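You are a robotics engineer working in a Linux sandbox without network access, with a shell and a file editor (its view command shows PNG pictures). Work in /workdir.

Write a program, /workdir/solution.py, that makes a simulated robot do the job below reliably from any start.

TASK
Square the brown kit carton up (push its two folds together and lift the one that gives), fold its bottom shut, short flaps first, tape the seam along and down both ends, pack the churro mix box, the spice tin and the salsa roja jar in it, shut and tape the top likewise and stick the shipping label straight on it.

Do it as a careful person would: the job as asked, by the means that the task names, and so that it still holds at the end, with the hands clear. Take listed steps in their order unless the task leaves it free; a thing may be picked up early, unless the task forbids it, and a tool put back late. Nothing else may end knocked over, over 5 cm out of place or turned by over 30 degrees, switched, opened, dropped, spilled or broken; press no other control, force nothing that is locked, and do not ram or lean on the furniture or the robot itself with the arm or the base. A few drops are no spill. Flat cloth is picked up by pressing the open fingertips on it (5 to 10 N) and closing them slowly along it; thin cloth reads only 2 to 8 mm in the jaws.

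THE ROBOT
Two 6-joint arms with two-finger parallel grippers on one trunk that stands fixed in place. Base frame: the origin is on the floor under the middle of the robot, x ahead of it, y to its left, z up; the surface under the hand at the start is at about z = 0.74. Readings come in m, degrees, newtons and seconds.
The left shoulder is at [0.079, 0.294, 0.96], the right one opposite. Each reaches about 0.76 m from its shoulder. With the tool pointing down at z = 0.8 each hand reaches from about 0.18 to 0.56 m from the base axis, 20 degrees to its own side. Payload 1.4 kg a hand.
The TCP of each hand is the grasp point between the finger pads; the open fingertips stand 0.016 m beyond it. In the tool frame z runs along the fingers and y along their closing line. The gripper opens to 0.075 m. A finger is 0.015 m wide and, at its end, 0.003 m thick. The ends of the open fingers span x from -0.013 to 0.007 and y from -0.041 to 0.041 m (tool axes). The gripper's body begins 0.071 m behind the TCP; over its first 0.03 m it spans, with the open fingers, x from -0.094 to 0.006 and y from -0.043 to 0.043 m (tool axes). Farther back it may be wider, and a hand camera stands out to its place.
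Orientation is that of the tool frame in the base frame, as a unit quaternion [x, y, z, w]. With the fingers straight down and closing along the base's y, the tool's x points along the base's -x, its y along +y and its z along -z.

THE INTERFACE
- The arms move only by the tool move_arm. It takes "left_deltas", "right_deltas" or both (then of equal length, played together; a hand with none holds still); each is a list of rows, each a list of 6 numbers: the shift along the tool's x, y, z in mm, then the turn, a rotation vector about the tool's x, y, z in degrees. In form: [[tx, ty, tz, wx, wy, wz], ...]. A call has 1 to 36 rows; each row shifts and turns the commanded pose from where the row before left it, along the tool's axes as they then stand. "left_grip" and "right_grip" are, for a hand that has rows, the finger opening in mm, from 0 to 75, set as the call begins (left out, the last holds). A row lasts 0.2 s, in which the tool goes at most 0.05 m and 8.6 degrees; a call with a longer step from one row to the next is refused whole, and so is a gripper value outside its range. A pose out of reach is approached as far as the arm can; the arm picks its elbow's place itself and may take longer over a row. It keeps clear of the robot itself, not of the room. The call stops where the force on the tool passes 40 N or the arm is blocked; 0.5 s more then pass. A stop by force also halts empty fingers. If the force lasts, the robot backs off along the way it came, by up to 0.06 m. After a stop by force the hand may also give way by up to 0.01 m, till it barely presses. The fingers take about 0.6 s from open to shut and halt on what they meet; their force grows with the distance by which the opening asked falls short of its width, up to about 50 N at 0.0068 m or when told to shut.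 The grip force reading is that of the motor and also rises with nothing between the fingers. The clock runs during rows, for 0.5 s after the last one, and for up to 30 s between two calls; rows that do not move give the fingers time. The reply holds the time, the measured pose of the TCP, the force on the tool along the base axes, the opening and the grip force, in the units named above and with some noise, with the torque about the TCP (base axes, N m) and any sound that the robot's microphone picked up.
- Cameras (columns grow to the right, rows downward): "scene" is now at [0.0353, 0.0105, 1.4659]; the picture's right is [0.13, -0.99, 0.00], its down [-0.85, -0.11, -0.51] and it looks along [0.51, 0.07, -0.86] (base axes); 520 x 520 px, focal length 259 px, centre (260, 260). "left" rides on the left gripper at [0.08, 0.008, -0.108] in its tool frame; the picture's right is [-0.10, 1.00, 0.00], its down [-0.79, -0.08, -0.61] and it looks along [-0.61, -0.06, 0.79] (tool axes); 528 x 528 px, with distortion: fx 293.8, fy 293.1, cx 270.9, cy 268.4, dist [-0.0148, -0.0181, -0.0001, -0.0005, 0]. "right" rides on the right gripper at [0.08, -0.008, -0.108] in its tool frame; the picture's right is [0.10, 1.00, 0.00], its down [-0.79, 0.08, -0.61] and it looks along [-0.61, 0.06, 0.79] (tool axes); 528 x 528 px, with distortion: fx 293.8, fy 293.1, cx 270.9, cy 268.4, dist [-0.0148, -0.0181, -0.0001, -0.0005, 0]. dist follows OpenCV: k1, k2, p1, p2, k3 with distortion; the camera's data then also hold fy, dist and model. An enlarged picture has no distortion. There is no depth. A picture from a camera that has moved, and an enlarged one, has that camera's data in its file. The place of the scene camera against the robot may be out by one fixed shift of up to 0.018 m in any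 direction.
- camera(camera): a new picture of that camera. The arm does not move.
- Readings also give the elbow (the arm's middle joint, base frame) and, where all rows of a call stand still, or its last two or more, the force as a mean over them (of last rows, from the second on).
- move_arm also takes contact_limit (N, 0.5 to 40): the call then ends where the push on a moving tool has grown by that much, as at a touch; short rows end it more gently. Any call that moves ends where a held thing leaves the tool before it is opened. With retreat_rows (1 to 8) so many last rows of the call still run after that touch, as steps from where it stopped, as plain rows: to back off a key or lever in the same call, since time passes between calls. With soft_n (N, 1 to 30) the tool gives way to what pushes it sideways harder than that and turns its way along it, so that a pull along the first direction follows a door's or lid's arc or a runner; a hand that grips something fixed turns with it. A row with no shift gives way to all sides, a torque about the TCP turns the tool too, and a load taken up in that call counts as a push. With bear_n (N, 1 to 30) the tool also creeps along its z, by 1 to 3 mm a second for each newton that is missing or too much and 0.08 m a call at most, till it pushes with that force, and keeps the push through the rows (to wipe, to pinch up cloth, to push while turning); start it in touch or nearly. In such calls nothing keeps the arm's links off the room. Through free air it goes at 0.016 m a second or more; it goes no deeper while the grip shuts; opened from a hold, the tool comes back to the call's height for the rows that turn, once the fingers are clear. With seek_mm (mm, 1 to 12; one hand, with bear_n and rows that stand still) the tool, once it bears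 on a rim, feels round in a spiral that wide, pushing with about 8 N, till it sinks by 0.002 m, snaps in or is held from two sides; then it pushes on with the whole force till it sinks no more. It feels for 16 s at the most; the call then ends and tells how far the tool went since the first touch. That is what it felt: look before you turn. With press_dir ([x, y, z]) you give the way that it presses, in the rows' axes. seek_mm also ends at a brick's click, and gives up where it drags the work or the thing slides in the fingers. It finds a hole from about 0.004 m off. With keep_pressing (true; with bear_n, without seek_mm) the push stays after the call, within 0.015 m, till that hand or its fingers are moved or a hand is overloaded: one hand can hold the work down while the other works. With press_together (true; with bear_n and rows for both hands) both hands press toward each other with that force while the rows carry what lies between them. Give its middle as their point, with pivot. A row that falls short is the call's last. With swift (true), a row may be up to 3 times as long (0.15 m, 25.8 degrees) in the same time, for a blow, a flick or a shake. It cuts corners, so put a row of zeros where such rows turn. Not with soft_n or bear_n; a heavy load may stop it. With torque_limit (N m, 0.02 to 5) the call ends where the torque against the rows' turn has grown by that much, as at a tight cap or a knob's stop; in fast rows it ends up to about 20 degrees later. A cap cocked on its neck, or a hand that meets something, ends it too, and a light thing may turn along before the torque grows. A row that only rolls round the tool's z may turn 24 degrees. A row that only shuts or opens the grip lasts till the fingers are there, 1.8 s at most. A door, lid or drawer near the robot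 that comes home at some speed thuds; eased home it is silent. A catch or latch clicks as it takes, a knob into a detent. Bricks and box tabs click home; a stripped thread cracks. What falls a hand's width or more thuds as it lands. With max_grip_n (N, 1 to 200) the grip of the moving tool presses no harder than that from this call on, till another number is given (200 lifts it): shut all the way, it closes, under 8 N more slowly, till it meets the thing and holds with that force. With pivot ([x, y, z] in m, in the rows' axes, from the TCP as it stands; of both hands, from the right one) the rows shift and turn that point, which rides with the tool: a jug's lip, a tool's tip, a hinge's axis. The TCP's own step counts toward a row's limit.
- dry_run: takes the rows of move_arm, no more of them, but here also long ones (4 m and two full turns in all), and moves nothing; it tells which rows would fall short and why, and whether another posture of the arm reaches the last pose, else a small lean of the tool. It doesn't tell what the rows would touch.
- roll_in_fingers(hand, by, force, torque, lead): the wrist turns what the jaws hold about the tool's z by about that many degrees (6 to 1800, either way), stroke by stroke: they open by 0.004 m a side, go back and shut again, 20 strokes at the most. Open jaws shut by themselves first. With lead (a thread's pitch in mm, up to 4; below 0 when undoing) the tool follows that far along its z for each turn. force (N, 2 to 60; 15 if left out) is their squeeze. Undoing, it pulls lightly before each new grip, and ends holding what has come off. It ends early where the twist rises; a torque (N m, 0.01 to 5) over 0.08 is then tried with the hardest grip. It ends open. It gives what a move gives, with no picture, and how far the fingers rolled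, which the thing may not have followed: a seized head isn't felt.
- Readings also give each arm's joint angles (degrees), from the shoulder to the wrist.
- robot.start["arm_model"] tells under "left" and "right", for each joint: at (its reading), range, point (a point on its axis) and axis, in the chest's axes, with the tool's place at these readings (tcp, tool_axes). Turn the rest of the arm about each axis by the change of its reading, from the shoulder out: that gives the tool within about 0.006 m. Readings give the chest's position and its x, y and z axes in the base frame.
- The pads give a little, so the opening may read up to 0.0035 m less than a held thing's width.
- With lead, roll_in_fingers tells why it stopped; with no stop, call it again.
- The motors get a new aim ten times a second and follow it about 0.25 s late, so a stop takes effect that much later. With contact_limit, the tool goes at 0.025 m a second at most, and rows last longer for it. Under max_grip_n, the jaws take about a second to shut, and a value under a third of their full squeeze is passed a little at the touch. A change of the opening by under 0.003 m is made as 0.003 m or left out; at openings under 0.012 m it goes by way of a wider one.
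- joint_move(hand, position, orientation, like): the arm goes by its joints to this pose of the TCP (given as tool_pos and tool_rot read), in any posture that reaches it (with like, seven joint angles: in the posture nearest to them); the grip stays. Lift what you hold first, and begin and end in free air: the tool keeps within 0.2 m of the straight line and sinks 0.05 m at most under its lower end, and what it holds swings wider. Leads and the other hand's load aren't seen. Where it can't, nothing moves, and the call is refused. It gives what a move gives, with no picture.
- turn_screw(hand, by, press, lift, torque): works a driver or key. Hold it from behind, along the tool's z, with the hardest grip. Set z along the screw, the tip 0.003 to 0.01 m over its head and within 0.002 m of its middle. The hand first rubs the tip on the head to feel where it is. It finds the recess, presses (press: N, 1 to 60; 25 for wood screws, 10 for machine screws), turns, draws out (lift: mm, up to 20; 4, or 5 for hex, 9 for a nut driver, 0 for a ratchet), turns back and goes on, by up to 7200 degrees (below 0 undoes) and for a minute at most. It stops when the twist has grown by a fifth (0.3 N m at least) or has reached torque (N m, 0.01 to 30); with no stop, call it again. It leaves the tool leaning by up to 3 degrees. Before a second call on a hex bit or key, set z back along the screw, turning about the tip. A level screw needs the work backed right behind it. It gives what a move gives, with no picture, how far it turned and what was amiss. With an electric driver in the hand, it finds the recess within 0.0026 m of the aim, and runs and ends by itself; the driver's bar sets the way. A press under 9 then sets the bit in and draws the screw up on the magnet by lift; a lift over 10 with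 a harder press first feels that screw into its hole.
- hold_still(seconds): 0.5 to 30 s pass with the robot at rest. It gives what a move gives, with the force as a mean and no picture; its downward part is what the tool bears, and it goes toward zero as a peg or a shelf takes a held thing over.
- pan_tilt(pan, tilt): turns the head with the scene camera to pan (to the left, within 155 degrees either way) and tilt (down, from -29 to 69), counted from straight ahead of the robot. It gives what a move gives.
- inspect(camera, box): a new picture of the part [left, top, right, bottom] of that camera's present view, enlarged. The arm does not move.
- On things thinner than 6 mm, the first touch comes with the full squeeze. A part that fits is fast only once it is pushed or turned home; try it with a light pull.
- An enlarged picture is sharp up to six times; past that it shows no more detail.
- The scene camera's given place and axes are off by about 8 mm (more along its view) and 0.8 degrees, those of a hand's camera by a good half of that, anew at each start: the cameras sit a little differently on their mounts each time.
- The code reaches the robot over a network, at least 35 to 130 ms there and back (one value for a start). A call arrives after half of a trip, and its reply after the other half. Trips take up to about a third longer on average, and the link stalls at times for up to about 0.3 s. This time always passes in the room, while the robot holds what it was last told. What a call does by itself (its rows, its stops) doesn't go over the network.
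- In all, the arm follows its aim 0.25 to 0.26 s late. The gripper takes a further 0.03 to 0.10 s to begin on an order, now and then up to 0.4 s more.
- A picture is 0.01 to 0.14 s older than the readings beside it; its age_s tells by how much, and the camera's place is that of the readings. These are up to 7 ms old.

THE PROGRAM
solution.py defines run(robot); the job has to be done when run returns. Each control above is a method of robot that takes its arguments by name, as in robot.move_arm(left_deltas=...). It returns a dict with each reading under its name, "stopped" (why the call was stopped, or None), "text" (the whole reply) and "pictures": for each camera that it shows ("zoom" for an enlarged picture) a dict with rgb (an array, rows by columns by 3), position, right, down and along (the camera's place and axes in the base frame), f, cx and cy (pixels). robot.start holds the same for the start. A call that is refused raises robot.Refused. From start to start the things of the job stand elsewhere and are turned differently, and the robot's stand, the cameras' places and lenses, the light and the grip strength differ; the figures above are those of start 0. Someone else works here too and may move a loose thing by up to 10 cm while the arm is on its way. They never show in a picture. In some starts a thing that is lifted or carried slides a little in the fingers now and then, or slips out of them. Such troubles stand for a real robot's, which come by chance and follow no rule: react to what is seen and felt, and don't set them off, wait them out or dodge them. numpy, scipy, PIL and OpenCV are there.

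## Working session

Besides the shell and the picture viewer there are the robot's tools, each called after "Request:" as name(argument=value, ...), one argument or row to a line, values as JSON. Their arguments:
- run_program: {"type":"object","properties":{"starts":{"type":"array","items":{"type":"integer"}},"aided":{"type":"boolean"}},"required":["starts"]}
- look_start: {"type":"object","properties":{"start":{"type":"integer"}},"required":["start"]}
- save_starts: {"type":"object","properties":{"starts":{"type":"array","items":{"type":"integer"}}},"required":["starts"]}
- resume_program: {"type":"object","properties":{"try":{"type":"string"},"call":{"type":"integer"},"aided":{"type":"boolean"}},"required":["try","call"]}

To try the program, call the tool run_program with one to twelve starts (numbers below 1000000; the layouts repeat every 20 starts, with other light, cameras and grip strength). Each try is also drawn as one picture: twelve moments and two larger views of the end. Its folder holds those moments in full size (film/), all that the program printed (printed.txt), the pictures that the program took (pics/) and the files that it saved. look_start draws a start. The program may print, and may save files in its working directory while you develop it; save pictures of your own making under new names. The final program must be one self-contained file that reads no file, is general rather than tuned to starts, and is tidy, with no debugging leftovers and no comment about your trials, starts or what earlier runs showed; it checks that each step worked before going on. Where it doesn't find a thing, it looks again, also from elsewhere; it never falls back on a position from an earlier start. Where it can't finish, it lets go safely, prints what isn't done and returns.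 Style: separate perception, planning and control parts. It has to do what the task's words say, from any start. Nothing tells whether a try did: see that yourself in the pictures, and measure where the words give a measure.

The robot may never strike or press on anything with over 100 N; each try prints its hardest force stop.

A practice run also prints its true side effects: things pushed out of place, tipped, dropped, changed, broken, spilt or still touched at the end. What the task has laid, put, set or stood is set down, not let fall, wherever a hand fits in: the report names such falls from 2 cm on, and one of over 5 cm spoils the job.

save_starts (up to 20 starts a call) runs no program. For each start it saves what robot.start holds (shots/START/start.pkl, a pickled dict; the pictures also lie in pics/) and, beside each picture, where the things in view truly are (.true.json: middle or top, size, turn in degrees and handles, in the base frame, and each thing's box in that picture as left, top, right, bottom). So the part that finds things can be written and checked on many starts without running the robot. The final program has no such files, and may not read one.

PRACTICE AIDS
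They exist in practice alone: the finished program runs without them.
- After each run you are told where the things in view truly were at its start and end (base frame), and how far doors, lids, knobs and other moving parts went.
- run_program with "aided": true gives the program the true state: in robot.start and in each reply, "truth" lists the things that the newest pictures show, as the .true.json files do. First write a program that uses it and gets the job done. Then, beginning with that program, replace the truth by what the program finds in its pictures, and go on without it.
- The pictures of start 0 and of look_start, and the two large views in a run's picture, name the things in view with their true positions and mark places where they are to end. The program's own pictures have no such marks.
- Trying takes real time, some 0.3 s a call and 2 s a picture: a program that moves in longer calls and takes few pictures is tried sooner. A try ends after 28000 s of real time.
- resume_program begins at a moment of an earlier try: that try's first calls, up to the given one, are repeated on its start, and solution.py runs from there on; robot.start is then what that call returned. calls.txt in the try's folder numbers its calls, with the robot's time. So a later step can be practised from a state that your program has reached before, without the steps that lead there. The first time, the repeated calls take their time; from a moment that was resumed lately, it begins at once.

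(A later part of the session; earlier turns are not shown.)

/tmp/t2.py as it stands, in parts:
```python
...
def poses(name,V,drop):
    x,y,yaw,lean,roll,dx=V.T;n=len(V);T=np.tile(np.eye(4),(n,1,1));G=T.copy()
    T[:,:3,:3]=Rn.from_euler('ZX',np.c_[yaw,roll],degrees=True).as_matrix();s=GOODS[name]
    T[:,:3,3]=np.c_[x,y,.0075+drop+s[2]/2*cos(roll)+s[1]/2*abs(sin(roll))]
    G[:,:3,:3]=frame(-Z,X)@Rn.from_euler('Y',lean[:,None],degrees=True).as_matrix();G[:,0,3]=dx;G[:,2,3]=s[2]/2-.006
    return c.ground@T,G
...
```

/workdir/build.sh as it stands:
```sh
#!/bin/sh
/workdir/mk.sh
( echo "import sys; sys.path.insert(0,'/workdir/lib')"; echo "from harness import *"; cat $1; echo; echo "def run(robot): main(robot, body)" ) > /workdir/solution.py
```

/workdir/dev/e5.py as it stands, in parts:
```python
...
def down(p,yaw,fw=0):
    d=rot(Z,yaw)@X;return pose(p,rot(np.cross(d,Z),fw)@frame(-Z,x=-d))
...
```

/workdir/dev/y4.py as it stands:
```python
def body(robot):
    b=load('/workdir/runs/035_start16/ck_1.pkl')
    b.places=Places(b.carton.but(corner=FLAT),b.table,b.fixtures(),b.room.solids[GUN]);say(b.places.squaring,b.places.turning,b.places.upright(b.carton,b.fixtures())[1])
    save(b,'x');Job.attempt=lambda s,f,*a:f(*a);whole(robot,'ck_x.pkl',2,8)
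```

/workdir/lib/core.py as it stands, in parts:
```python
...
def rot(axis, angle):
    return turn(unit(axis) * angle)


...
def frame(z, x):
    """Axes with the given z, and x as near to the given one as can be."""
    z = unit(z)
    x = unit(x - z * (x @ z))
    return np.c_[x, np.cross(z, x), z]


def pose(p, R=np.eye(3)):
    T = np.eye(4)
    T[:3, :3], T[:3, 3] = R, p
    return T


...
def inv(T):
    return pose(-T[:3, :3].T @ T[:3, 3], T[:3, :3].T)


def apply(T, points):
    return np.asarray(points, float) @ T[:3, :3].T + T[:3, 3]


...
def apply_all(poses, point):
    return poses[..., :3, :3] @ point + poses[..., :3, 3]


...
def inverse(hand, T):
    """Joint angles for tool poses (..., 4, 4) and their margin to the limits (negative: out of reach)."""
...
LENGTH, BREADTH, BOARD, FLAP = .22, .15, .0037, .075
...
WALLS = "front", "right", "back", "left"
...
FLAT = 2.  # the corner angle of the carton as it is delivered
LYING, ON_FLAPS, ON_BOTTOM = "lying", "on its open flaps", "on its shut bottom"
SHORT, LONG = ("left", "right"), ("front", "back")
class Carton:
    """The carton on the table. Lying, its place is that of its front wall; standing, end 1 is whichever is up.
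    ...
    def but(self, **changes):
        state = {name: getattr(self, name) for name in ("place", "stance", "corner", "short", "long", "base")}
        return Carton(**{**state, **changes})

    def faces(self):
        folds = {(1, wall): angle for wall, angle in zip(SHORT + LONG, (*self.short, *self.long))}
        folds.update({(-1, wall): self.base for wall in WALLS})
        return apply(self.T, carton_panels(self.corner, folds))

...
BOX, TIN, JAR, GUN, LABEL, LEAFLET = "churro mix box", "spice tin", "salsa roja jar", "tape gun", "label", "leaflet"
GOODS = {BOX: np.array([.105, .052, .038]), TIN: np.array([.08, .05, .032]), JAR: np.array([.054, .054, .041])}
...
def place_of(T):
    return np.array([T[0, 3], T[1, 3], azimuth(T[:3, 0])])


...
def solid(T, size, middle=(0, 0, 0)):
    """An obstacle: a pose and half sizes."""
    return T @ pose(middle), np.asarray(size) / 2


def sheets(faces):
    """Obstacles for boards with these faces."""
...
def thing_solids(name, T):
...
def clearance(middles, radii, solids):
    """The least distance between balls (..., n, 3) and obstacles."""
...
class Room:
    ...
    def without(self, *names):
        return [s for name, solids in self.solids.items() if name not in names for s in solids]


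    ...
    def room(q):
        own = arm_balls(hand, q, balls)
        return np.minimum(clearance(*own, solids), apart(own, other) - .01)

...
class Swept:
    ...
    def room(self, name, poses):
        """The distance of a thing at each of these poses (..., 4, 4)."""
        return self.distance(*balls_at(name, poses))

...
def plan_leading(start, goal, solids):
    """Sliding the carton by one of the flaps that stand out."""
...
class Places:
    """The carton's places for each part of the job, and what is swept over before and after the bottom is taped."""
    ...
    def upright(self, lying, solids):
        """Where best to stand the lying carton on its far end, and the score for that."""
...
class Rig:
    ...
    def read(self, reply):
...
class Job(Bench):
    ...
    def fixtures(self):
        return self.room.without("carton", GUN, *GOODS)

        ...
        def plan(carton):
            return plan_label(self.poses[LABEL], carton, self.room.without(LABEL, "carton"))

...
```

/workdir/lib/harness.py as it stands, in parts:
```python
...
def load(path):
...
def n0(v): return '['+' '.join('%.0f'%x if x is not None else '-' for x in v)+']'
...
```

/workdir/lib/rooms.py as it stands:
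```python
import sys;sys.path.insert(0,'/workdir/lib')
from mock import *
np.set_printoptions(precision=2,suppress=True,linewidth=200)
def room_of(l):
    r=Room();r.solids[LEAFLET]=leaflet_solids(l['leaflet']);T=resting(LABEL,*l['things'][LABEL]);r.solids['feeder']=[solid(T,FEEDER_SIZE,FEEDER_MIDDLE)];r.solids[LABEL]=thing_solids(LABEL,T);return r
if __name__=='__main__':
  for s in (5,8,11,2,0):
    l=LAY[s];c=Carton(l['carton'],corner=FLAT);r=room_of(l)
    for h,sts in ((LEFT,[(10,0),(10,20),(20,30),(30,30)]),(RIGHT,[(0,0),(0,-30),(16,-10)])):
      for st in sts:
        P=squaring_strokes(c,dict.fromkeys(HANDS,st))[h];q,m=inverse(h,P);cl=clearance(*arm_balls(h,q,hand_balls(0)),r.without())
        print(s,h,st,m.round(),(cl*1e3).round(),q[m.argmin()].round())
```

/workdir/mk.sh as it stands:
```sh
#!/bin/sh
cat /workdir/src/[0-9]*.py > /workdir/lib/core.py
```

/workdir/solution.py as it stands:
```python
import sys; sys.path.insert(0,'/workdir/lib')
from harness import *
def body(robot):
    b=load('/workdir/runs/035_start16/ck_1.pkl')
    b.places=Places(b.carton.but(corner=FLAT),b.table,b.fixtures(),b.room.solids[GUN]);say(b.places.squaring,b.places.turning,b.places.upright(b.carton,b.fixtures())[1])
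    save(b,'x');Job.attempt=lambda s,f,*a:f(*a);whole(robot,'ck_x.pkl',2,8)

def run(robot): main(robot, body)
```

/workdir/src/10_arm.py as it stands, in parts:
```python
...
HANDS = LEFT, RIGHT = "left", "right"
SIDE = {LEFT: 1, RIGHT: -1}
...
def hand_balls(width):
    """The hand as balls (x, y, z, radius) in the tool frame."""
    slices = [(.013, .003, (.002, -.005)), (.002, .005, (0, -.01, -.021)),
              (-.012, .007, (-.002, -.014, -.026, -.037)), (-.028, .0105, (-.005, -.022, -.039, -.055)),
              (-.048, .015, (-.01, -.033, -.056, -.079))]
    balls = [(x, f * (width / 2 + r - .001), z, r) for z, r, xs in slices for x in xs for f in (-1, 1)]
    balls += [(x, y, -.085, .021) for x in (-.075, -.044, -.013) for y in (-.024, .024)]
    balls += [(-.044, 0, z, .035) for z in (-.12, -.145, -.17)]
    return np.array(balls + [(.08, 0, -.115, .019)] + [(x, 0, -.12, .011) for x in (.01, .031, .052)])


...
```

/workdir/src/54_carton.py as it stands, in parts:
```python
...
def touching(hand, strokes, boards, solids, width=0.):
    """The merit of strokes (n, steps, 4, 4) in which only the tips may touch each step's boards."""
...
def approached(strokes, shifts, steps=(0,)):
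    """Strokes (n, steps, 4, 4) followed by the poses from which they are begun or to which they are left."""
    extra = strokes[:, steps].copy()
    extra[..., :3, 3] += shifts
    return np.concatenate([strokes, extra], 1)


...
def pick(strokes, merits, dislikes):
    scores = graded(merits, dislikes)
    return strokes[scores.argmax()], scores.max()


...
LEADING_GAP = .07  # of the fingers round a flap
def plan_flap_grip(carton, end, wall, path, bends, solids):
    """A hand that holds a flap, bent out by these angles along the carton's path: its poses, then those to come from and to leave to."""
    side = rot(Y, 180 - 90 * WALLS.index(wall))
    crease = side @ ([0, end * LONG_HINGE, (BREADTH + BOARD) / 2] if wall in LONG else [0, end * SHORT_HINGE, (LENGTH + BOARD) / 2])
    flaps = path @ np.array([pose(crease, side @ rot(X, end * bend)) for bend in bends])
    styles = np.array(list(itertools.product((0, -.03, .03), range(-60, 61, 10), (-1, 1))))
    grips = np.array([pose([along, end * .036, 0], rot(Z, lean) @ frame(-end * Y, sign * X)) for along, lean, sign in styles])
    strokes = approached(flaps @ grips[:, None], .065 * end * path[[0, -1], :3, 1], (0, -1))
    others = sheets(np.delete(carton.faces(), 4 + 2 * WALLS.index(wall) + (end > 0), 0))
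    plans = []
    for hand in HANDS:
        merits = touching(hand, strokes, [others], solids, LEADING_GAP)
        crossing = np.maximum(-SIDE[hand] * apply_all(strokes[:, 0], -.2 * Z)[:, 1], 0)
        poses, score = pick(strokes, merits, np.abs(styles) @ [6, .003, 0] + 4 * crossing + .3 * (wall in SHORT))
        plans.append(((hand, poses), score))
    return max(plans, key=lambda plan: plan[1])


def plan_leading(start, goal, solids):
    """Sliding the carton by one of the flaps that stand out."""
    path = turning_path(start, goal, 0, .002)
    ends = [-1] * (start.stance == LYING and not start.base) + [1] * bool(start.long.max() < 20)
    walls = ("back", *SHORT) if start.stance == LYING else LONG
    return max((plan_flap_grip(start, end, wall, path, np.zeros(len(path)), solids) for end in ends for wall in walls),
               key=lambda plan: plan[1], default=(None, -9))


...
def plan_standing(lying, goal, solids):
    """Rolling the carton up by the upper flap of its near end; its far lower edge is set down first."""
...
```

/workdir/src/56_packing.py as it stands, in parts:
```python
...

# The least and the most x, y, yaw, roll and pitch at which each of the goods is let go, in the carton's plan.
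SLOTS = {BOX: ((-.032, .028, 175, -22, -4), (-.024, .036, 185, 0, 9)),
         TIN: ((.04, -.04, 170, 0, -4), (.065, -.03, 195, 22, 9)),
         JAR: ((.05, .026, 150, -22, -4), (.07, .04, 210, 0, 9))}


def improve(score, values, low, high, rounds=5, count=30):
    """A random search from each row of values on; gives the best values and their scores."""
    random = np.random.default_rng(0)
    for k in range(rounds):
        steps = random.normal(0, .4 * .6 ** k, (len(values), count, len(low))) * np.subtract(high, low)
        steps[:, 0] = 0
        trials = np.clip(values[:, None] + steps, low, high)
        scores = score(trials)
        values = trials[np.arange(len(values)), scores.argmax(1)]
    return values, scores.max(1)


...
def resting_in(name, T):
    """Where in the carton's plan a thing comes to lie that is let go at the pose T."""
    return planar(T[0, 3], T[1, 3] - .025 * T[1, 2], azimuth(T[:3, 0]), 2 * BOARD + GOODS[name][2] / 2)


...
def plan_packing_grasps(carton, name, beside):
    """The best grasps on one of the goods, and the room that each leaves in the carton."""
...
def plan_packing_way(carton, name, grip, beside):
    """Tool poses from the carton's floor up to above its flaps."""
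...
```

```bash
cd /workdir; cat runs/044_start16/log.txt | cut -c1-200 | tail -n +4 | grep -v "^  *[~^]"; tail -n +26 runs/044_start16/trace.txt | cut -c1-230
```

```text
[64 108s] DONE 2 standing it bottom up
[67 113s]  confirm tape  True [501 -519 11] [11 5 1]
[76 124s]  confirm tape  True [517 -509 60] [12 7 1]
[78 128s]  see crease_short_flaps/expect_carton 0.70 on its op [451 -39 -77] c94 [0 2 0 3] err [-3 1 1] c86 [0 0 -0 -0]
[91 141s]  see fold_short_flaps/crease_short_flaps 0.76 on its op [450 -30 -78] c93 [43 42 -2 1] err [-4 2 -0] c87 [-2 40 -2 41]
[93 144s]  see overbend_short_flaps/expect_carton 0.76 on its op [450 -30 -78] c93 [43 42 -2 1] err [-4 2 -0] c87 [-2 40 -2 41]
[104 162s]  see fold_short_flaps/overbend_short_flaps 0.84 on its op [450 -29 -78] c92 [83 82 -2 2] err [-4 4 1] c88 [-2 81 -2 80]
[107 167s]  see lead/expect_carton 0.70 on its op [449 -30 -78] c93 [39 82 -2 2] err [-4 3 1] c88 [-2 81 -2 80]
[115 175s]  see shift/lead 0.52 on its op [463 -125 -59] c93 [82 82 -2 2] err [-1 4 1] c87 [-2 81 -1 80]
[117 178s]  see lead/expect_carton 0.57 on its op [464 -125 -59] c94 [83 82 -2 -0] err [-1 3 1] c87 [-2 81 -1 80]
[125 185s]  see shift/lead 0.50 on its op [464 -127 -62] c92 [81 82 -2 2] err [-2 4 -0] c88 [-2 81 -1 80]
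[127 188s]  see lead/expect_carton 0.54 on its op [465 -127 -62] c92 [81 82 -2 2] err [-1 4 -0] c88 [-2 81 -1 80]
[135 196s]  see shift/lead 0.52 on its op [464 -129 -62] c92 [80 82 -2 3] err [-3 4 1] c88 [-1 81 -1 80]
[135 196s] FAIL <lambda>/seal/shut_long_flaps/planned no way to fold the long flaps
Traceback (most recent call last):
  File "/workdir/lib/core.py", line 2672, in seal
    self.shut_long_flaps()
  File "/workdir/lib/core.py", line 2599, in shut_long_flaps
    (far, far_pushes), grip, (near, near_pushes) = planned(*plan_long_flaps(self.carton, self.room.without("carton")),
  File "/workdir/lib/core.py", line 2019, in planned
    raise Failure(f"no way to {what}")
core.Failure: no way to fold the long flaps
[135 196s] end
88 137s crease_short_flaps/fold/stroke L lag[-9 -3 -5] F[-3 1 5] w50 R lag[3 -1 -2] F[3 0 4] w50 | [377 -45 866] -78 90 c85 [-4 53 -2 62]  
89 139s fold_short_flaps/crease_short_flaps/stroke L lag[-10 -2 -6] F[-4 -2 5] w50 R lag[4 -2 -4] F[2 1 6] w50 | [378 -48 866] -79 90 c87 [-2 78 -2 80]  
90 141s fold_short_flaps/crease_short_flaps/stroke L lag[-1 -1 -2] F[-2 -2 -2] w50 R lag[-1 -0 -0] F[-1 -5 -2] w50 | [378 -48 866] -78 90 c87 [-2 40 -2 41]  
92 144s fold_short_flaps/overbend_short_flaps/travel L lag[-1 0 2] F[3 5 2] w0 R lag[-1 0 1] F[0 4 2] w0 | [378 -48 866] -78 90 c87 [-2 40 -2 41]  
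96 146s fold_short_flaps/overbend_short_flaps/stroke L lag[-2 -2 1] F[4 5 5] w0 R lag[1 0 2] F[1 3 2] w0 | [378 -48 866] -78 90 c87 [-2 56 -2 56]  
97 147s fold_short_flaps/overbend_short_flaps/stroke L lag[-0 -1 1] F[-2 -3 3] w0 R lag[-1 0 1] F[2 -5 4] w0 | [378 -48 866] -79 90 c87 [-2 82 -2 82]  
98 148s fold_short_flaps/overbend_short_flaps/stroke L lag[-3 -0 -2] F[-3 -4 2] w0 R lag[3 1 -1] F[-0 -1 4] w0 | [378 -48 866] -79 90 c88 [-2 107 -2 106]  
99 149s fold_short_flaps/overbend_short_flaps/stroke L lag[-7 -0 -1] F[5 4 4] w0 R lag[8 1 -0] F[-0 -0 3] w0 | [378 -48 866] -79 90 c88 [-2 130 -2 128]  
100 150s fold_short_flaps/overbend_short_flaps/stroke L lag[-7 -1 1] F[2 1 2] w0 R lag[7 1 2] F[-1 -0 3] w0 | [378 -48 866] -79 90 c88 [-2 133 -2 132]  
101 151s fold_short_flaps/overbend_short_flaps/stroke L lag[-6 -1 -2] F[-2 -5 1] w0 R lag[6 1 -0] F[-1 -2 2] w0 | [378 -48 866] -79 90 c88 [-2 135 -2 134]  
103 162s fold_short_flaps/overbend_short_flaps/stroke L lag[1 -2 2] F[-3 -3 -3] w0 R lag[-2 -2 1] F[1 -5 -2] w0 | [378 -48 866] -79 90 c88 [-2 81 -2 80]  
105 165s lead/rest/travel R lag[1 0 0] F[3 1 2] w0 | [378 -48 866] -79 90 c88 [-2 81 -2 80]  
106 167s shift/lead/travel L lag[0 0 -1] F[2 3 1] w70 | [378 -48 866] -79 90 c88 [-2 81 -2 80]  
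110 169s shift/lead/stroke L lag[1 -0 4] F[1 1 1] w70 | [378 -48 866] -78 90 c87 [-2 81 -2 80]  
111 170s shift/lead/grip L lag[-0 -2 1] F[0 0 -0] w33 | [386 -41 867] -63 83 c90 [-2 81 -1 80]  
112 173s shift/lead/stroke L lag[-5 -1 2] F[1 1 2] w33 | [395 -165 866] -67 82 c89 [-2 81 -1 80]  
113 174s shift/lead/grip L lag[-4 -1 2] F[-1 -1 -0] w70 | [398 -167 866] -60 90 c87 [-2 81 -1 80]  
114 175s shift/lead/stroke L lag[-1 0 4] F[-8 -6 -2] w70 | [398 -167 866] -60 90 c87 [-2 81 -1 80]  
116 178s shift/lead/travel L lag[0 -0 -2] F[7 2 2] w70 | [398 -167 866] -60 90 c87 [-2 81 -1 80]  
120 180s shift/lead/stroke L lag[4 0 14] F[1 -0 2] w70 | [398 -167 866] -60 90 c87 [-1 81 -1 80]  
121 181s shift/lead/grip L lag[4 -1 13] F[-0 0 2] w33 | [401 -159 867] -41 88 c90 [-5 81 -1 80]  
122 183s shift/lead/stroke L lag[2 -3 12] F[-1 -1 2] w33 | [390 -171 866] -63 86 c89 [-4 81 -1 80]  
123 184s shift/lead/grip L lag[3 -1 13] F[-1 -2 1] w70 | [391 -171 866] -63 87 c89 [-2 81 -1 80]  
124 185s shift/lead/stroke L lag[0 -2 -5] F[-1 -1 -2] w70 | [398 -167 866] -62 90 c88 [-2 81 -1 80]  
126 188s shift/lead/travel L lag[1 -1 -2] F[4 1 1] w70 | [398 -167 866] -62 90 c88 [-2 81 -1 80]  
130 190s shift/lead/stroke L lag[4 0 14] F[1 1 4] w70 | [398 -167 866] -62 90 c88 [-1 81 -1 80]  
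131 191s shift/lead/grip L lag[3 -1 13] F[2 -0 2] w33 | [404 -159 867] -44 87 c90 [-4 81 -1 80]  
132 193s shift/lead/stroke L lag[1 -3 12] F[-1 0 3] w33 | [391 -172 866] -63 86 c89 [-3 81 -1 80]  
133 194s shift/lead/grip L lag[2 -1 12] F[-2 -1 2] w70 | [392 -172 866] -63 87 c88 [-2 81 -1 80]  
134 196s shift/lead/stroke L lag[0 -0 -6] F[2 2 -0] w70 | [399 -168 866] -63 90 c88 [-1 81 -1 80]  
```

```bash
cd /workdir; cat > dev/t3.py <<'E'
import sys;sys.path.insert(0,'/workdir/lib')
from harness import *
b,_,_=pickle.load(open('runs/044_start16/ck_2.pkl','rb'))
for place,sh in (((.45,-.029,-78),82),((.45,-.029,-78),55),((.464,-.125,-59),82)):
    c=b.carton.but(place=place,short=sh,corner=92)
    (h,poses),s=plan_leading(c,c.but(place=b.places.taping),b.room.without('carton'))
    L=inv(c.lid)@poses[0];print(h,s,' tcp',n0(L[:3,3]*1e3),'z',L[:3,2],'x',L[:3,0],inverse(h,poses[0]))
E
python dev/t3.py; ls runs/044_start16/film runs/044_start16/view*|tr '\n' ' '|cut -c1-600
```

```text
left 0.85  tcp [0 -77 36] z [ 0.766 -0.    -0.643] x [-0.643 -0.    -0.766] (array([ 40.131,  15.61 , 103.641,  17.497,  61.95 , -26.557]), np.float64(59.950124535382635))
left 0.85  tcp [0 -77 36] z [ 0.766 -0.    -0.643] x [-0.643 -0.    -0.766] (array([ 40.131,  15.61 , 103.641,  17.497,  61.95 , -26.557]), np.float64(59.950124535382635))
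left 0.7555402219337408  tcp [-0 -77 36] z [ 0.866  0.    -0.5  ] x [-0.5   -0.    -0.866] (array([52.595, 29.422, 92.62 , -1.886, 84.456, -3.213]), np.float64(66.8593686271456))
runs/044_start16/view_056.pkl runs/044_start16/view_057.pkl runs/044_start16/view_058.pkl runs/044_start16/view_064.pkl runs/044_start16/view_067.pkl runs/044_start16/view_076.pkl runs/044_start16/view_078.pkl runs/044_start16/view_079.pkl runs/044_start16/view_080.pkl runs/044_start16/view_091.pkl runs/044_start16/view_093.pkl runs/044_start16/view_094.pkl runs/044_start16/view_095.pkl runs/044_start16/view_104.pkl runs/044_start16/view_107.pkl runs/044_start16/view_108.pkl runs/044_start16/view_109.pkl runs/044_start16/view_115.pkl runs/044_start16/view_117.pkl runs/044_start16/view_118.pkl 
```

View /workdir/runs/044_start16/film.png

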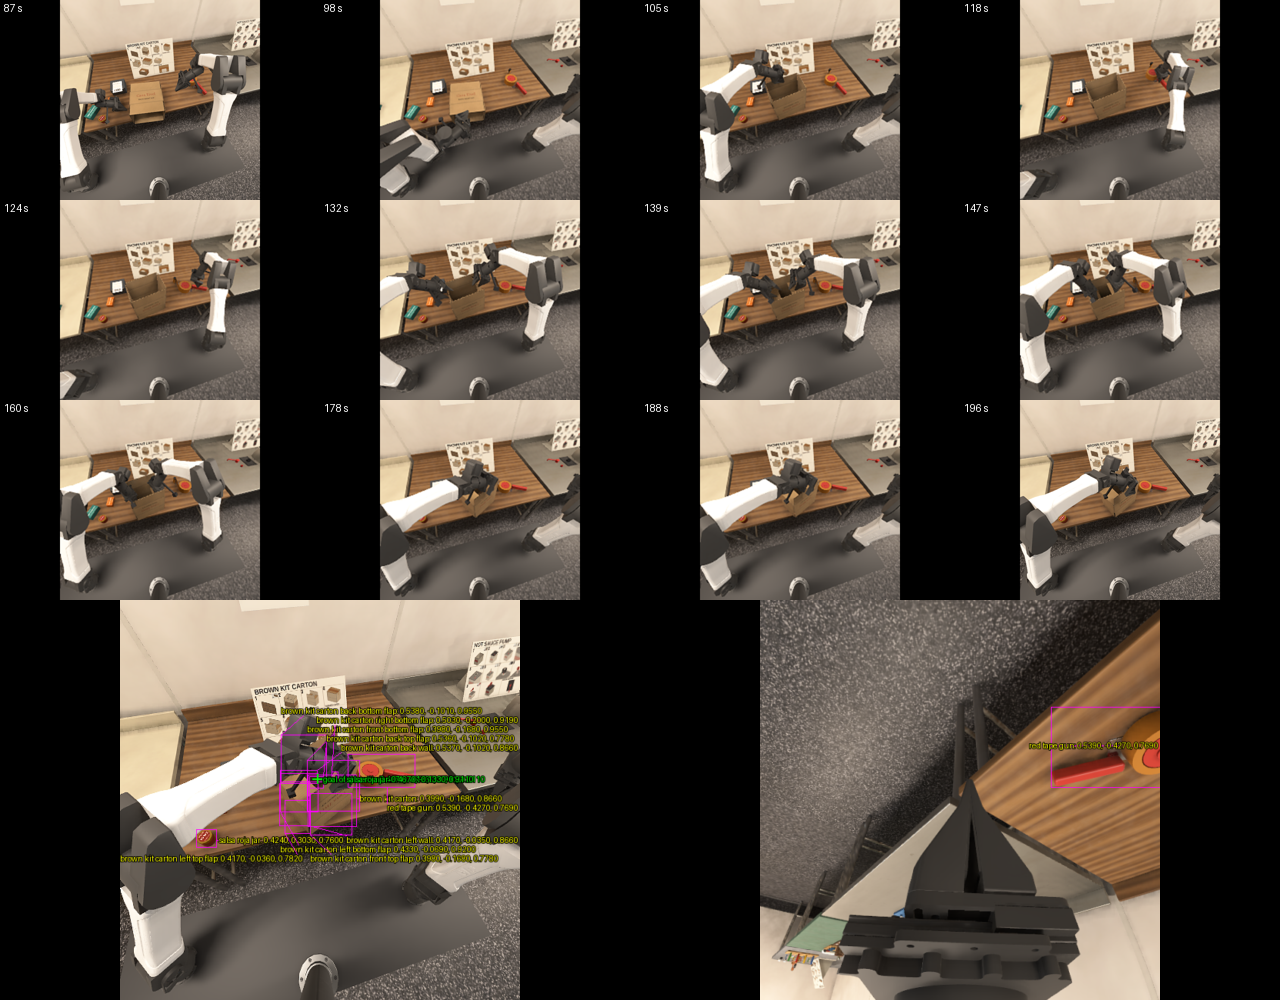

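```bash
cd /workdir; sed -n 1,118p src/00_geometry.py | grep -n "^def \|^class " | tr '\n' ';' | cut -c1-1500; echo; sed -n 1,101p src/50_room.py
```

```text
21:class Failure(Exception):;25:def unit(v):;30:def cos(angle):;34:def sin(angle):;38:def wrap(angle, period=360):;42:def heading(angle):;46:def azimuth(v):;50:def turn(vector):;55:def rot(axis, angle):;59:def rotation_vector(R):;63:def frame(z, x):;70:def pose(p, R=np.eye(3)):;76:def planar(x, y, yaw, z):;80:def inv(T):;84:def apply(T, points):;88:def shifted(T, d):;92:def backed(T, distance):;97:def about(point, axis, angle):;102:def placed(R, local, point):;107:def between(A, B, t):;112:def gap(A, B):;117:def apply_all(poses, point):;



# ======================================================================================
# Planning: clearance and routes
# ======================================================================================

NO_BALLS = np.zeros((0, 4))
PEDESTAL = [(pose([0, 0, .9]), np.array([.06, .06, .6])), (pose([.03, .01, 1.5]), np.array([.09, .12, .09]))]


class Aim:
    """A tool pose, with the force that a point of the tool is to exert there."""

    def __init__(self, T, force=(0, 0, 0), at=fingertip()):
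        self.T, self.force, self.at = T, np.array(force, float), at

    def toward(self, other, t):
        return Aim(between(self.T, other.T, t), self.force * (1 - t) + other.force * t, other.at)


def solid(T, size, middle=(0, 0, 0)):
    """An obstacle: a pose and half sizes."""
    return T @ pose(middle), np.asarray(size) / 2


def sheets(faces):
    """Obstacles for boards with these faces."""
    solids = []
    for a, b, c, d in faces:
        axes = frame(np.cross(b - a, d - a), b - a)
        solids.append(solid(pose((a + c) / 2, axes), [np.linalg.norm(b - a), np.linalg.norm(d - a), BOARD]))
    return solids


UNKNOWN = [solid(pose([.7, -.1, TABLE]), [1.1, 2.2, .16]), solid(pose([.9, -.2, TABLE]), [.5, 1., .62])]


def leaflet_solids(place):
    foot = planar(*place, TABLE) @ pose([0, 0, 0], rot(X, -LEAFLET_LEAN))
    return [solid(foot, [LEAFLET_SIZE[0], .06, LEAFLET_SIZE[1]], [0, .03, LEAFLET_SIZE[1] / 2])]


def thing_solids(name, T):
    if name == GUN:
        return [solid(T, [.12, .022, .034]), solid(T, [.1, .1, .058], ROLL), solid(T, [.075, .06, .058], [.21, -.02, 0]),
                solid(T, [.07, .05, .01], [.06, .02, -.024])]
    if name == LABEL:
        return [solid(T, LABEL_SIZE + [0, 0, .004])]
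    return [solid(T, GOODS[name])]


def thing_balls(name, T):
    """A thing as balls, in the frame in which it has the pose T."""
    if name == GUN:
        balls = [(x, 0, 0, .017) for x in (-.045, -.015, .015, .045)]
        balls += [(*(ROLL + .03 * heading(a)), .028) for a in range(0, 360, 45)]
        balls += [(*(p + z * Z), .012) for p in (ROLLER, (.215, -.01, 0), (.195, -.02, 0)) for z in (-.017, 0, .017)]
    else:
        size = LABEL_SIZE + .004 if name == LABEL else GOODS[name]
        radius = size.min() / 2
        balls = [(*((size / 2 - radius) * [x, y, 0]), radius) for x in (-1, 0, 1) for y in (-1, 0, 1)]
    balls = np.array(balls)
    return np.c_[apply(T, balls[:, :3]), balls[:, 3]]


def clearance(middles, radii, solids):
    """The least distance between balls (..., n, 3) and obstacles."""
    least = np.full(middles.shape[:-2], 1.)
    for T, half in solids:
        over = np.abs((middles - T[:3, 3]) @ T[:3, :3]) - half
        distance = np.sqrt((np.maximum(over, 0) ** 2).sum(-1)) + np.minimum(over.max(-1), 0)
        least = np.minimum(least, (distance - radii).min(-1))
    return least


def apart(first, second):
    """The least distance between two sets of balls."""
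    (a, a_radii), (b, b_radii) = first, second
    square = (a * a).sum(-1)[..., :, None] + (b * b).sum(-1)[..., None, :] - 2 * a @ np.swapaxes(b, -1, -2)
    return (np.sqrt(np.maximum(square, 0)) - a_radii[:, None] - b_radii).min((-1, -2))


class Room:
    """The obstacles by name."""

    def __init__(self):
        self.solids = {"table": [solid(pose([.7, -.1, TABLE - .058]), [1.1, 2.2, .1])], "robot": PEDESTAL}

    def without(self, *names):
        return [s for name, solids in self.solids.items() if name not in names for s in solids]


def ease(hand, poses, balls, solids):
    """For tool poses (..., 4, 4): the joints' margin and the clearance of the arm."""
    q, margin = inverse(hand, poses)
    clear = np.full(margin.shape, -1.)
    if (margin > 0).any():
        clear[margin > 0] = clearance(*arm_balls(hand, q[margin > 0], balls), solids)
    return margin, clear
```

```bash
cd /workdir; python - <<'E'
p='src/10_arm.py';s=open(p).read()
s=s.replace("    balls += [(-.044, 0, z, .035) for z in (-.12, -.145, -.17)]","    balls += [(x, 0, -.064, .016) for x in (-.078, -.044, -.01)] + [(-.044, 0, z, .035) for z in (-.12, -.145, -.17)]");open(p,'w').write(s)
p='src/54_carton.py';s=open(p).read()
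old=s[s.index("    styles = np.array(list(itertools.product((0, -.03, .03), range(-60, 61, 10), (-1, 1))))"):s.index("def plan_leading")]
new='''    styles = np.array(list(itertools.product((0, -.03, .03), (.04, .052), range(-60, 61, 10), (-1, 1))))
    grips = np.array([pose([along, end * out, 0], rot(Z, lean) @ frame(-end * Y, sign * X)) for along, out, lean, sign in styles])
    balls = hand_balls(LEADING_GAP)
    flap = solid(np.eye(4), [LENGTH if wall in LONG else BREADTH, 2 * FLAP, 0])
    fitting = clearance(np.array([apply(grip, balls[:, :3]) for grip in grips]), balls[:, 3], [flap]) > .007
    styles, grips = styles[fitting], grips[fitting]
    strokes = approached(flaps @ grips[:, None], .06 * end * path[[0, -1], :3, 1], (0, -1))
    others = sheets(np.delete(carton.faces(), 4 + 2 * WALLS.index(wall) + (end > 0), 0))
    plans = []
    for hand in HANDS:
        merits = touching(hand, strokes, [others], solids, LEADING_GAP)
        crossing = np.maximum(-SIDE[hand] * apply_all(strokes[:, 0], -.2 * Z)[:, 1], 0)
        poses, score = pick(strokes, merits, np.abs(styles - [0, .04, 0, 0]) @ [6, 8, .003, 0] + 4 * crossing + .3 * (wall in SHORT))
        plans.append(((hand, poses), score))
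    return max(plans, key=lambda plan: plan[1])


'''
s=s.replace(old,new);open(p,'w').write(s)
E
./mk.sh; python dev/t3.py; cat >> dev/t3.py <<'E'
b,_,_=pickle.load(open('runs/035_start16/ck_1.pkl','rb'))
P=Places(b.carton.but(corner=FLAT),b.table,b.fixtures(),b.room.solids[GUN]);sol=b.room.without('carton');g,s=P.upright(b.carton,sol);(h,poses),s=plan_standing(b.carton,g,sol);L=inv(b.carton.T)@poses[0];print(g.place,h,s,' tcp',n0(L[:3,3]*1e3),'z',L[:3,2],'x',L[:3,0])
E
python dev/t3.py | tail -1; cat dev/m2.py | head -30
```

```text
left 0.754  tcp [0 -77 52] z [ 0.766 -0.    -0.643] x [-0.643 -0.    -0.766] (array([ 40.131,  14.785, 100.957,  21.006,  61.95 , -26.557]), np.float64(59.950124535382635))
left 0.754  tcp [0 -77 52] z [ 0.766 -0.    -0.643] x [-0.643 -0.    -0.766] (array([ 40.131,  14.785, 100.957,  21.006,  61.95 , -26.557]), np.float64(59.950124535382635))
left 0.6209798937935672  tcp [-0 -77 52] z [ 0.766 -0.    -0.643] x [-0.643 -0.    -0.766] (array([52.903, 34.125, 74.598, 21.437, 85.333, -3.928]), np.float64(48.836717365258096))
[  0.455  -0.04  -78.   ] left 0.3093841529154404  tcp [0 -100 93] z [ 0.766  0.611 -0.199] x [-0.643  0.729 -0.237]
import sys;sys.path.insert(0,'/workdir/lib')
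from rooms import *
import time
for k in range(12):
    l=LAY[k];S=room_of(l).without();t=time.time();P=Places(Carton(l['carton'],corner=FLAT),l['table'],S,thing_solids(GUN,resting(GUN,*l['things'][GUN])));t=time.time()-t
    g,s=P.upright(Carton(P.squaring+DRIFT),S);L=Carton(P.turning,short=90,long=90);g2,s2=P.upright(L,S)
    print(k,P.squaring,'%.1f'%P.squaring_score,g.place,'%.1f'%s,P.turning,'%.1f'%plan_turning(L.but(stance=ON_FLAPS),L,-90,S)[1],g2.place,'%.1f %.1fs'%(s2,t))
```

```bash
cd /workdir; ./build.sh dev/y4.py
```

```text
(no output)
```

Request:
resume_program(
  try="035_start16",
  call=53,
  aided=true,
)

```text
start 16: the program ran to its end; ended at 187 s after 71 calls; force stops 0; side effects: tk carton front bottom is still touched; tk carton back bottom is still touched; picture: runs/045_start16/film.png
truly, at the start (base frame, m): brown kit carton middle [0.528, -0.083, 0.742], turned -94.0 degrees; churro mix box middle [0.439, 0.095, 0.759], turned 136.0 degrees; brown kit carton inside top [0.483, -0.08, 0.818], turned -94.0 degrees; spice tin middle [0.568, 0.252, 0.756], turned -12.0 degrees; salsa roja jar middle [0.424, 0.303, 0.76], turned 141.0 degrees; shipping label middle [0.665, 0.175, 0.815], turned -90.0 degrees; brown kit carton front bottom flap middle [0.439, -0.077, 0.742], turned to 0.0 degrees (shut 90.0, open 0.0); brown kit carton left bottom flap middle [0.445, -0.042, 0.748], turned to 0.0 degrees (shut 90.0, open 0.0); brown kit carton back bottom flap middle [0.429, -0.226, 0.751], turned to 0.0 degrees (shut 90.0, open 0.0); brown kit carton left wall middle [0.53, -0.048, 0.748], turned to 2.0 degrees (shut 90.0, open 0.0); brown kit carton back wall middle [0.518, -0.232, 0.751], turned to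 178.0 degrees (shut 90.0, open 0.0); brown kit carton left top flap middle [0.615, -0.053, 0.748], turned to 0.0 degrees (shut 90.0, open 0.0); brown kit carton front top flap middle [0.616, -0.089, 0.742], turned to 0.0 degrees (shut 90.0, open 0.0); brown kit carton back top flap middle [0.606, -0.238, 0.751], turned to 0.0 degrees (shut 90.0, open 0.0); folded teal t-shirt middle [0.576, 0.738, 0.791], turned -90.0 degrees
truly, at the end (base frame, m): brown kit carton middle [0.36, -0.179, 0.862], turned -88.0 degrees; brown kit carton inside top [0.434, -0.176, 0.911], turned -88.0 degrees; salsa roja jar middle [0.424, 0.303, 0.76], turned 141.0 degrees; brown kit carton back bottom flap middle [0.497, -0.174, 0.957], turned to 18.3 degrees (shut 90.0, open 0.0); brown kit carton front bottom flap middle [0.359, -0.179, 0.951], turned to 6.6 degrees (shut 90.0, open 0.0); brown kit carton left bottom flap middle [0.431, -0.102, 0.92], turned to 80.6 degrees (shut 90.0, open 0.0); brown kit carton back wall middle [0.513, -0.173, 0.871], turned to 90.1 degrees (shut 90.0, open 0.0); brown kit carton right bottom flap middle [0.436, -0.251, 0.919], turned to 81.0 degrees (shut 90.0, open 0.0); brown kit carton left wall middle [0.432, -0.064, 0.867], turned to 89.8 degrees (shut 90.0, open 0.0); brown kit carton right wall middle [0.441, -0.288, 0.866], turned to 89.8 degrees (shut 90.0, open 0.0); brown kit carton front top flap middle [0.376, -0.178, 0.776], turned to 17.5 degrees (shut 90.0, open 0.0); brown kit carton left top flap middle [0.437, -0.065, 0.782], turned to 1.2 degrees (shut 90.0, open 0.0); brown kit carton back top flap middle [0.517, -0.173, 0.782], turned to 1.0 degrees (shut 90.0, open 0.0); brown kit carton right top flap middle [0.445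, -0.287, 0.781], turned to 0.3 degrees (shut 90.0, open 0.0); red tape gun middle [0.539, -0.427, 0.769], turned 59.0 degrees; carton leaflet middle [0.889, -0.175, 0.873], turned -90.0 degrees
truly, parts that move: brown kit carton front bottom flap turns from 90 (shut) to 0 (open) degrees: 0 at the start, -2.5 to 6.7 on the way, 6.6 at the end; brown kit carton left bottom flap turns from 90 (shut) to 0 (open) degrees: 0 at the start, 0 to 134.3 on the way, 80.6 at the end; brown kit carton back bottom flap turns from 90 (shut) to 0 (open) degrees: 0 at the start, -10.4 to 18.3 on the way, 18.3 at the end; brown kit carton left wall turns from 90 (shut) to 0 (open) degrees: 2 at the start, 2 to 89.9 on the way, 89.8 at the end; brown kit carton back wall turns from 90 (shut) to 0 (open) degrees: 178 at the start, 90.1 to 178 on the way, 90.1 at the end; brown kit carton left top flap turns from 90 (shut) to 0 (open) degrees: 0 at the start, 0 to 1.2 on the way, 1.2 at the end; brown kit carton front top flap turns from 90 (shut) to 0 (open) degrees: 0 at the start, 0 to 17.5 on the way, 17.5 at the end; brown kit carton back top flap turns from 90 (shut) to 0 (open) degrees: 0 at the start, 0 to 1.1 on the way, 1 at the end
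```

```bash
cd /workdir; cat runs/045_start16/log.txt | cut -c1-170 | tail -n +2 | grep -v "^  *[~^]" | head -70
```

```text
[56 100s]  see lead/expect_carton 0.77 lying [443 -31 -97] c90 [0 0 0 0] err [-4 5 0] c89 [0 0 0 -0]
[64 110s]  see roll_up/lead 0.71 on its op [450 -38 -78] c93 [0 1 2 3] err [-4 2 1] c86 [0 0 1 -0]
[64 110s] DONE 2 standing it bottom up
[67 116s]  confirm tape  True [501 -519 11] [11 5 1]
[76 127s]  confirm tape  True [516 -510 60] [10 6 1]
[78 130s]  see crease_short_flaps/expect_carton 0.84 on its op [450 -39 -78] c94 [-0 2 2 3] err [-4 2 1] c86 [0 0 1 -0]
[91 144s]  see fold_short_flaps/crease_short_flaps 0.73 on its op [449 -31 -79] c93 [45 43 -2 2] err [-3 1 0] c87 [-2 41 -2 43]
[93 146s]  see overbend_short_flaps/expect_carton 0.77 on its op [449 -31 -79] c93 [45 43 -2 2] err [-3 1 -0] c87 [-2 41 -2 43]
[104 163s]  see fold_short_flaps/overbend_short_flaps 0.81 on its op [449 -31 -79] c92 [82 81 -2 2] err [-3 3 0] c87 [-2 80 -2 80]
[107 168s]  see lead/expect_carton 0.78 on its op [449 -31 -79] c93 [43 78 -2 2] err [-3 2 0] c87 [-2 80 -2 80]
[115 176s]  see shift/lead 0.54 on its op [460 -163 -82] c92 [75 81 -2 3] err [-2 3 -0] c87 [-0 80 -2 80]
[117 180s]  see shut_long_flaps/expect_carton 0.70 on its op [465 -164 -85] c89 [37 81 -1 2] err [3 2 -3] c87 [-0 80 -2 80]
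[124 187s] FAIL <lambda>/seal/shut_long_flaps/fold a flap does not give
Traceback (most recent call last):
  File "/workdir/lib/core.py", line 2676, in seal
    self.shut_long_flaps()
  File "/workdir/lib/core.py", line 2615, in shut_long_flaps
    force = self.fold(RIGHT, far[1:], far_pushes[1:], 6.5, lambda level: Aim(grip, level - 5 * Z), np.zeros(len(far)))
  File "/workdir/lib/core.py", line 2542, in fold
    raise Failure("a flap does not give")
core.Failure: a flap does not give
[124 187s] end
```

```bash
cd /workdir; tail -n 11 runs/045_start16/trace.txt | cut -c1-230; grep -h "shut_long" runs/03[123]_start42/trace.txt | cut -c1-200 | head -16
```

```text
110 170s shift/lead/stroke L lag[-0 -0 4] F[-2 -1 -0] w70 | [377 -48 866] -79 90 c87 [-2 80 -2 80]  
111 171s shift/lead/grip L lag[-1 -0 2] F[-1 -0 0] w2 | [377 -48 866] -79 90 c87 [-0 80 -2 80]  
112 174s shift/lead/stroke L lag[-1 -0 5] F[0 0 0] w2 | [386 -177 867] -82 90 c87 [-0 80 -2 80]  
113 175s shift/lead/grip L lag[-1 -0 1] F[-1 -1 -0] w70 | [386 -177 866] -82 90 c87 [-0 80 -2 80]  
114 176s shift/lead/stroke L lag[-0 0 3] F[-7 -4 -4] w70 | [386 -177 866] -82 90 c87 [-0 80 -2 80]  
116 180s seal/shut_long_flaps/travel L lag[1 -2 -1] F[1 1 1] w60 R lag[0 1 -0] F[-2 -8 -2] w0 | [386 -177 866] -82 90 c87 [-0 80 -2 80]  
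120 182s seal/shut_long_flaps/stroke L lag[-0 -3 -2] F[-4 -3 -2] w60 | [386 -177 866] -82 90 c87 [-0 80 -2 80]  
121 183s seal/shut_long_flaps/grip L lag[0 -3 -0] F[-4 -2 -0] w2 | [383 -177 867] -83 90 c87 [-0 80 -1 80]  
122 185s shut_long_flaps/fold/stroke R lag[-3 -1 -2] F[0 11 3] w0 L lag[-3 -4 -3] F[-4 -9 4] w3 | [378 -178 866] -85 87 c90 [4 80 17 80]  
123 186s shut_long_flaps/fold/stroke R lag[2 11 6] F[0 10 7] w0 L lag[-3 -15 -5] F[-5 -8 2] w3 | [366 -178 865] -87 86 c90 [7 81 17 80]  
124 187s shut_long_flaps/fold/stroke R lag[5 27 19] F[-1 11 12] w0 L lag[-3 -20 -7] F[-2 -5 1] w3 | [360 -179 862] -88 87 c90 [7 81 18 81]  
88 154s body/shut_long_flaps/travel L lag[-1 -3 1] F[1 1 2] w60 R lag[-0 -3 3] F[0 7 2] w0 | [350 -118 866] -88 90 c87 [-1 92 -1 94]  
89 155s body/shut_long_flaps/stroke L lag[1 -2 0] F[3 1 2] w60 | [350 -118 866] -88 90 c87 [-1 92 -1 94]  
90 156s body/shut_long_flaps/grip L lag[1 -2 -0] F[1 2 1] w3 | [354 -118 866] -88 90 c87 [-0 92 -1 94]  
91 158s shut_long_flaps/fold/stroke R lag[4 -7 -10] F[0 12 2] w0 L lag[-2 2 -2] F[-2 -8 2] w3 | [355 -118 866] -89 89 c87 [1 92 26 94]  
92 159s shut_long_flaps/fold/stroke R lag[4 7 -3] F[1 11 4] w0 L lag[-1 -5 -3] F[-2 -5 5] w3 | [348 -118 866] -89 89 c87 [3 92 29 94]  
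93 160s shut_long_flaps/fold/stroke R lag[5 13 1] F[0 8 7] w0 L lag[-1 -8 -3] F[0 -1 6] w3 | [344 -118 866] -89 90 c87 [2 92 46 94]  
94 161s shut_long_flaps/fold/stroke R lag[5 10 -4] F[-0 3 5] w0 L lag[-1 -9 -3] F[2 0 5] w3 | [344 -118 866] -89 90 c87 [2 92 86 94]  
95 162s body/shut_long_flaps/stroke L lag[0 -9 -2] F[-2 -2 0] w3 R lag[7 8 -10] F[-1 -1 8] w0 | [344 -118 866] -89 90 c87 [2 92 90 94]  
96 163s body/shut_long_flaps/grip L lag[2 -2 -1] F[0 0 0] w60 | [344 -118 866] -89 90 c87 [1 92 90 94]  
97 166s shut_long_flaps/fold/stroke L lag[-6 -5 -10] F[2 -3 4] w61 R lag[7 7 -10] F[-2 6 10] w0 | [351 -111 866] -95 90 c88 [11 92 90 94]  
98 167s shut_long_flaps/fold/stroke L lag[-5 -16 -6] F[-2 -8 6] w61 R lag[7 8 -10] F[-1 3 9] w0 | [353 -111 866] -95 90 c88 [15 92 90 94]  
99 168s shut_long_flaps/fold/stroke L lag[-3 -11 -6] F[-1 -8 6] w60 R lag[7 8 -10] F[-1 6 11] w0 | [354 -111 866] -95 90 c88 [48 92 90 94]  
100 168s shut_long_flaps/fold/stroke L lag[-2 -10 -12] F[0 -5 6] w50 R lag[7 7 -10] F[0 4 11] w0 | [353 -110 866] -95 90 c88 [82 92 90 94]  
101 170s shut_long_flaps/fold/stroke L lag[-3 -11 -1] F[-2 -4 8] w36 R lag[7 7 -10] F[-0 1 11] w0 | [352 -110 866] -95 90 c88 [90 92 90 94]  
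102 171s body/shut_long_flaps/stroke L lag[-3 -13 -4] F[0 -0 17] w36 R lag[-1 -0 -3] F[-1 4 0] w0 | [353 -110 866] -96 90 c88 [90 92 90 94]  
```

```bash
cd /workdir; python - <<'E'
p='src/56_packing.py';s=open(p).read()
old=s[s.index("# The least and the most x"):s.index("def improve")]
new='''# The least and the most x, y, yaw, roll and pitch at which each of the goods is let go, in the carton's plan.
# Only the tin is low enough to lie where the short flaps swing down.
SLOTS = {BOX: ((0, .028, 178, -22, -4), (0, .036, 182, 0, 9)),
         TIN: ((.055, -.04, 172, 0, -4), (.06, -.03, 190, 22, 9)),
         JAR: ((-.02, -.04, 150, 0, -4), (-.016, -.026, 210, 22, 9))}


'''
s=s.replace(old,new);open(p,'w').write(s)
E
./mk.sh; sed -n 76,122p src/56_packing.py; cat > dev/t4.py <<'E'
import sys;sys.path.insert(0,'/workdir/lib')
from harness import *
for place in ((.4,-.035,-88),(.36,-.06,-88),(.46,-.04,-88),(.45,-.04,-78)):
    c=Carton(place,ON_BOTTOM);beside=[];print(place)
    for n in GOODS:
        g,r=plan_packing_grasps(c,n,beside);way=plan_packing_way(c,n,g[0],beside);T=resting_in(n,inv(c.ground)@way[0]@inv(g[0]))
        L=inv(c.ground)@way[0];print('  ',n[:5],n0(r*1e3),'at',n0(place_of(T)*[1e3,1e3,1]),'z',L[:3,2],'grip',n0(g[0][:3,3]*1e3));beside+=thing_solids(n,c.ground@T)
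E
python dev/t4.py
```

```text
def plan_packing_way(carton, name, grip, beside):
    """Tool poses from the carton's floor up to above its flaps."""
    low, high = np.array(SLOTS[name])
    values, way = np.mean(SLOTS[name], 0)[None], []
    for rise, play in ((0, 0), (.022, 1), (.05, 1), (.08, 1), (.115, 1), (.15, .5), (.19, 0)):
        def score(trials):
            room = packing_room(carton, name, in_carton(carton, name, trials, FLOOR + rise), grip, beside)
            return np.minimum(room, .025) - np.abs(trials - values[:, None]) @ [.02, .02, 2e-5, 2e-5, 2e-5]

        values = improve(score, values, low, high, count=50)[0]
        way.append(in_carton(carton, name, values[0], FLOOR + rise) @ grip)
        low, high = values[0] + play * np.outer([-1, 1], [.012, .014, 6, 9, 4])
    return np.array(way)


PINCH, PINCH_GAP = np.array([0, -.042, 0]), .02  # where the fingertips meet on the label's overhang
TAPPING = 7.


def plan_label(label, carton, solids):
    """The left hand's pinch, the label's pose in it and on the carton, the way to lay it and the right hand's taps on it."""
    boards = sheets(carton.faces())
    styles = np.array(list(itertools.product(range(-60, 61, 15), (-1, 1), (0, 10, 20, 30))))
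    flat = np.array([placed(rot(Z, yaw) @ frame(Y, side * X), fingertip(), PINCH + .02 * sin(yaw) * X) for yaw, side, _ in styles])
    pinches = flat @ np.array([about(fingertip(), X, -side * pitch) for _, side, pitch in styles])
    strokes = label @ np.stack([pinches @ pose(-.045 * Z), pinches, pose(.07 * Z) @ pinches], 1)
    picks = graded(merit(LEFT, strokes, hand_balls(PINCH_GAP), solids + boards, .005), np.abs(styles) @ [.004, 0, .012])
    best = -9, None
    for side, tilt in itertools.product((-1, 1), (28, 35, 42)):
        spot = carton.lid @ planar(0, side * (FLANK - LABEL_SIZE[0] / 2 - .003), -90, BOARD)
        arc = [spot @ pose([0, ahead, up]) @ about(PINCH, X, -tilt) for ahead, up in ((.025, .11), (.025, .07), (.009, .04), (0, .011))]
        layings = np.array(arc) @ flat[:, None]
        scores = graded(np.minimum(merit(LEFT, layings, hand_balls(.008), solids + boards, .004), picks + 1), tilt / 100 - picks)
        k = scores.argmax()
        if scores[k] > best[0]:
            best = scores[k], (pinches[k], inv(flat[k]), spot, layings[k])
    if best[1] is None:
        return None, -9
    spot, laying = best[1][2:]
    styles = np.array(list(itertools.product((0, 15, 30, 45), (-1, 1))))
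    axes = np.array([carton.lid[:3, :3] @ rot(Y, lean) @ frame(-Z, side * X) for lean, side in styles])
    taps = at_tips(axes[:, None], apply(spot, [(0, y, 0) for y in np.linspace(.046, -.046, 5)]))
    merits = touching(RIGHT, approached(taps, .03 * Z), [boards], solids, .056)
    room = apart(arm_balls(RIGHT, inverse(RIGHT, taps[:, 0])[0], hand_balls(.04)), arm_balls(LEFT, inverse(LEFT, laying[-1])[0], hand_balls(0)))
    taps, score = pick(taps, np.minimum(merits, room / .03 - .3), styles[:, 0] / 150)
    return (*best[1], taps), min(best[0], score)
(0.4, -0.035, -88)
   churr [14 12 9 9 6] at [-0 37 177] z [-0.025  0.344 -0.939] grip [0 0 15]
   spice [6 5 4] at [55 -37 -175] z [ 0.715 -0.187 -0.673] grip [-14 0 9]
   salsa [2] at [-18 -35 -155] z [ 0.003 -0.122 -0.992] grip [-0 0 16]
(0.36, -0.06, -88)
   churr [13 11 9 9 6] at [0 37 178] z [-0.017  0.36  -0.933] grip [0 0 15]
   spice [7 6 6 5 5 4] at [55 -38 -177] z [ 0.708 -0.22  -0.671] grip [-14 0 9]
   salsa [2 0] at [-19 -31 -154] z [-0.035 -0.103 -0.994] grip [-0 0 16]
(0.46, -0.04, -88)
   churr [14 13 9 9 6] at [-0 37 177] z [-0.029  0.344 -0.939] grip [0 0 15]
   spice [6 5 4] at [55 -37 -174] z [ 0.718 -0.178 -0.672] grip [-14 0 9]
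   salsa [-4 -4 -4] at [-20 -34 -178] z [ 0.452 -0.274 -0.849] grip [-0 0 16]
(0.45, -0.04, -78)
   churr [13 11 9 9 6] at [0 39 176] z [-0.013  0.356 -0.934] grip [0 0 15]
   spice [7 6 6 5 5 4] at [55 -40 -175] z [ 0.716 -0.217 -0.664] grip [-14 0 9]
   salsa [-3 -3 -4] at [-18 -40 178] z [-0.032  0.001 -0.999] grip [-0 0 16]
```

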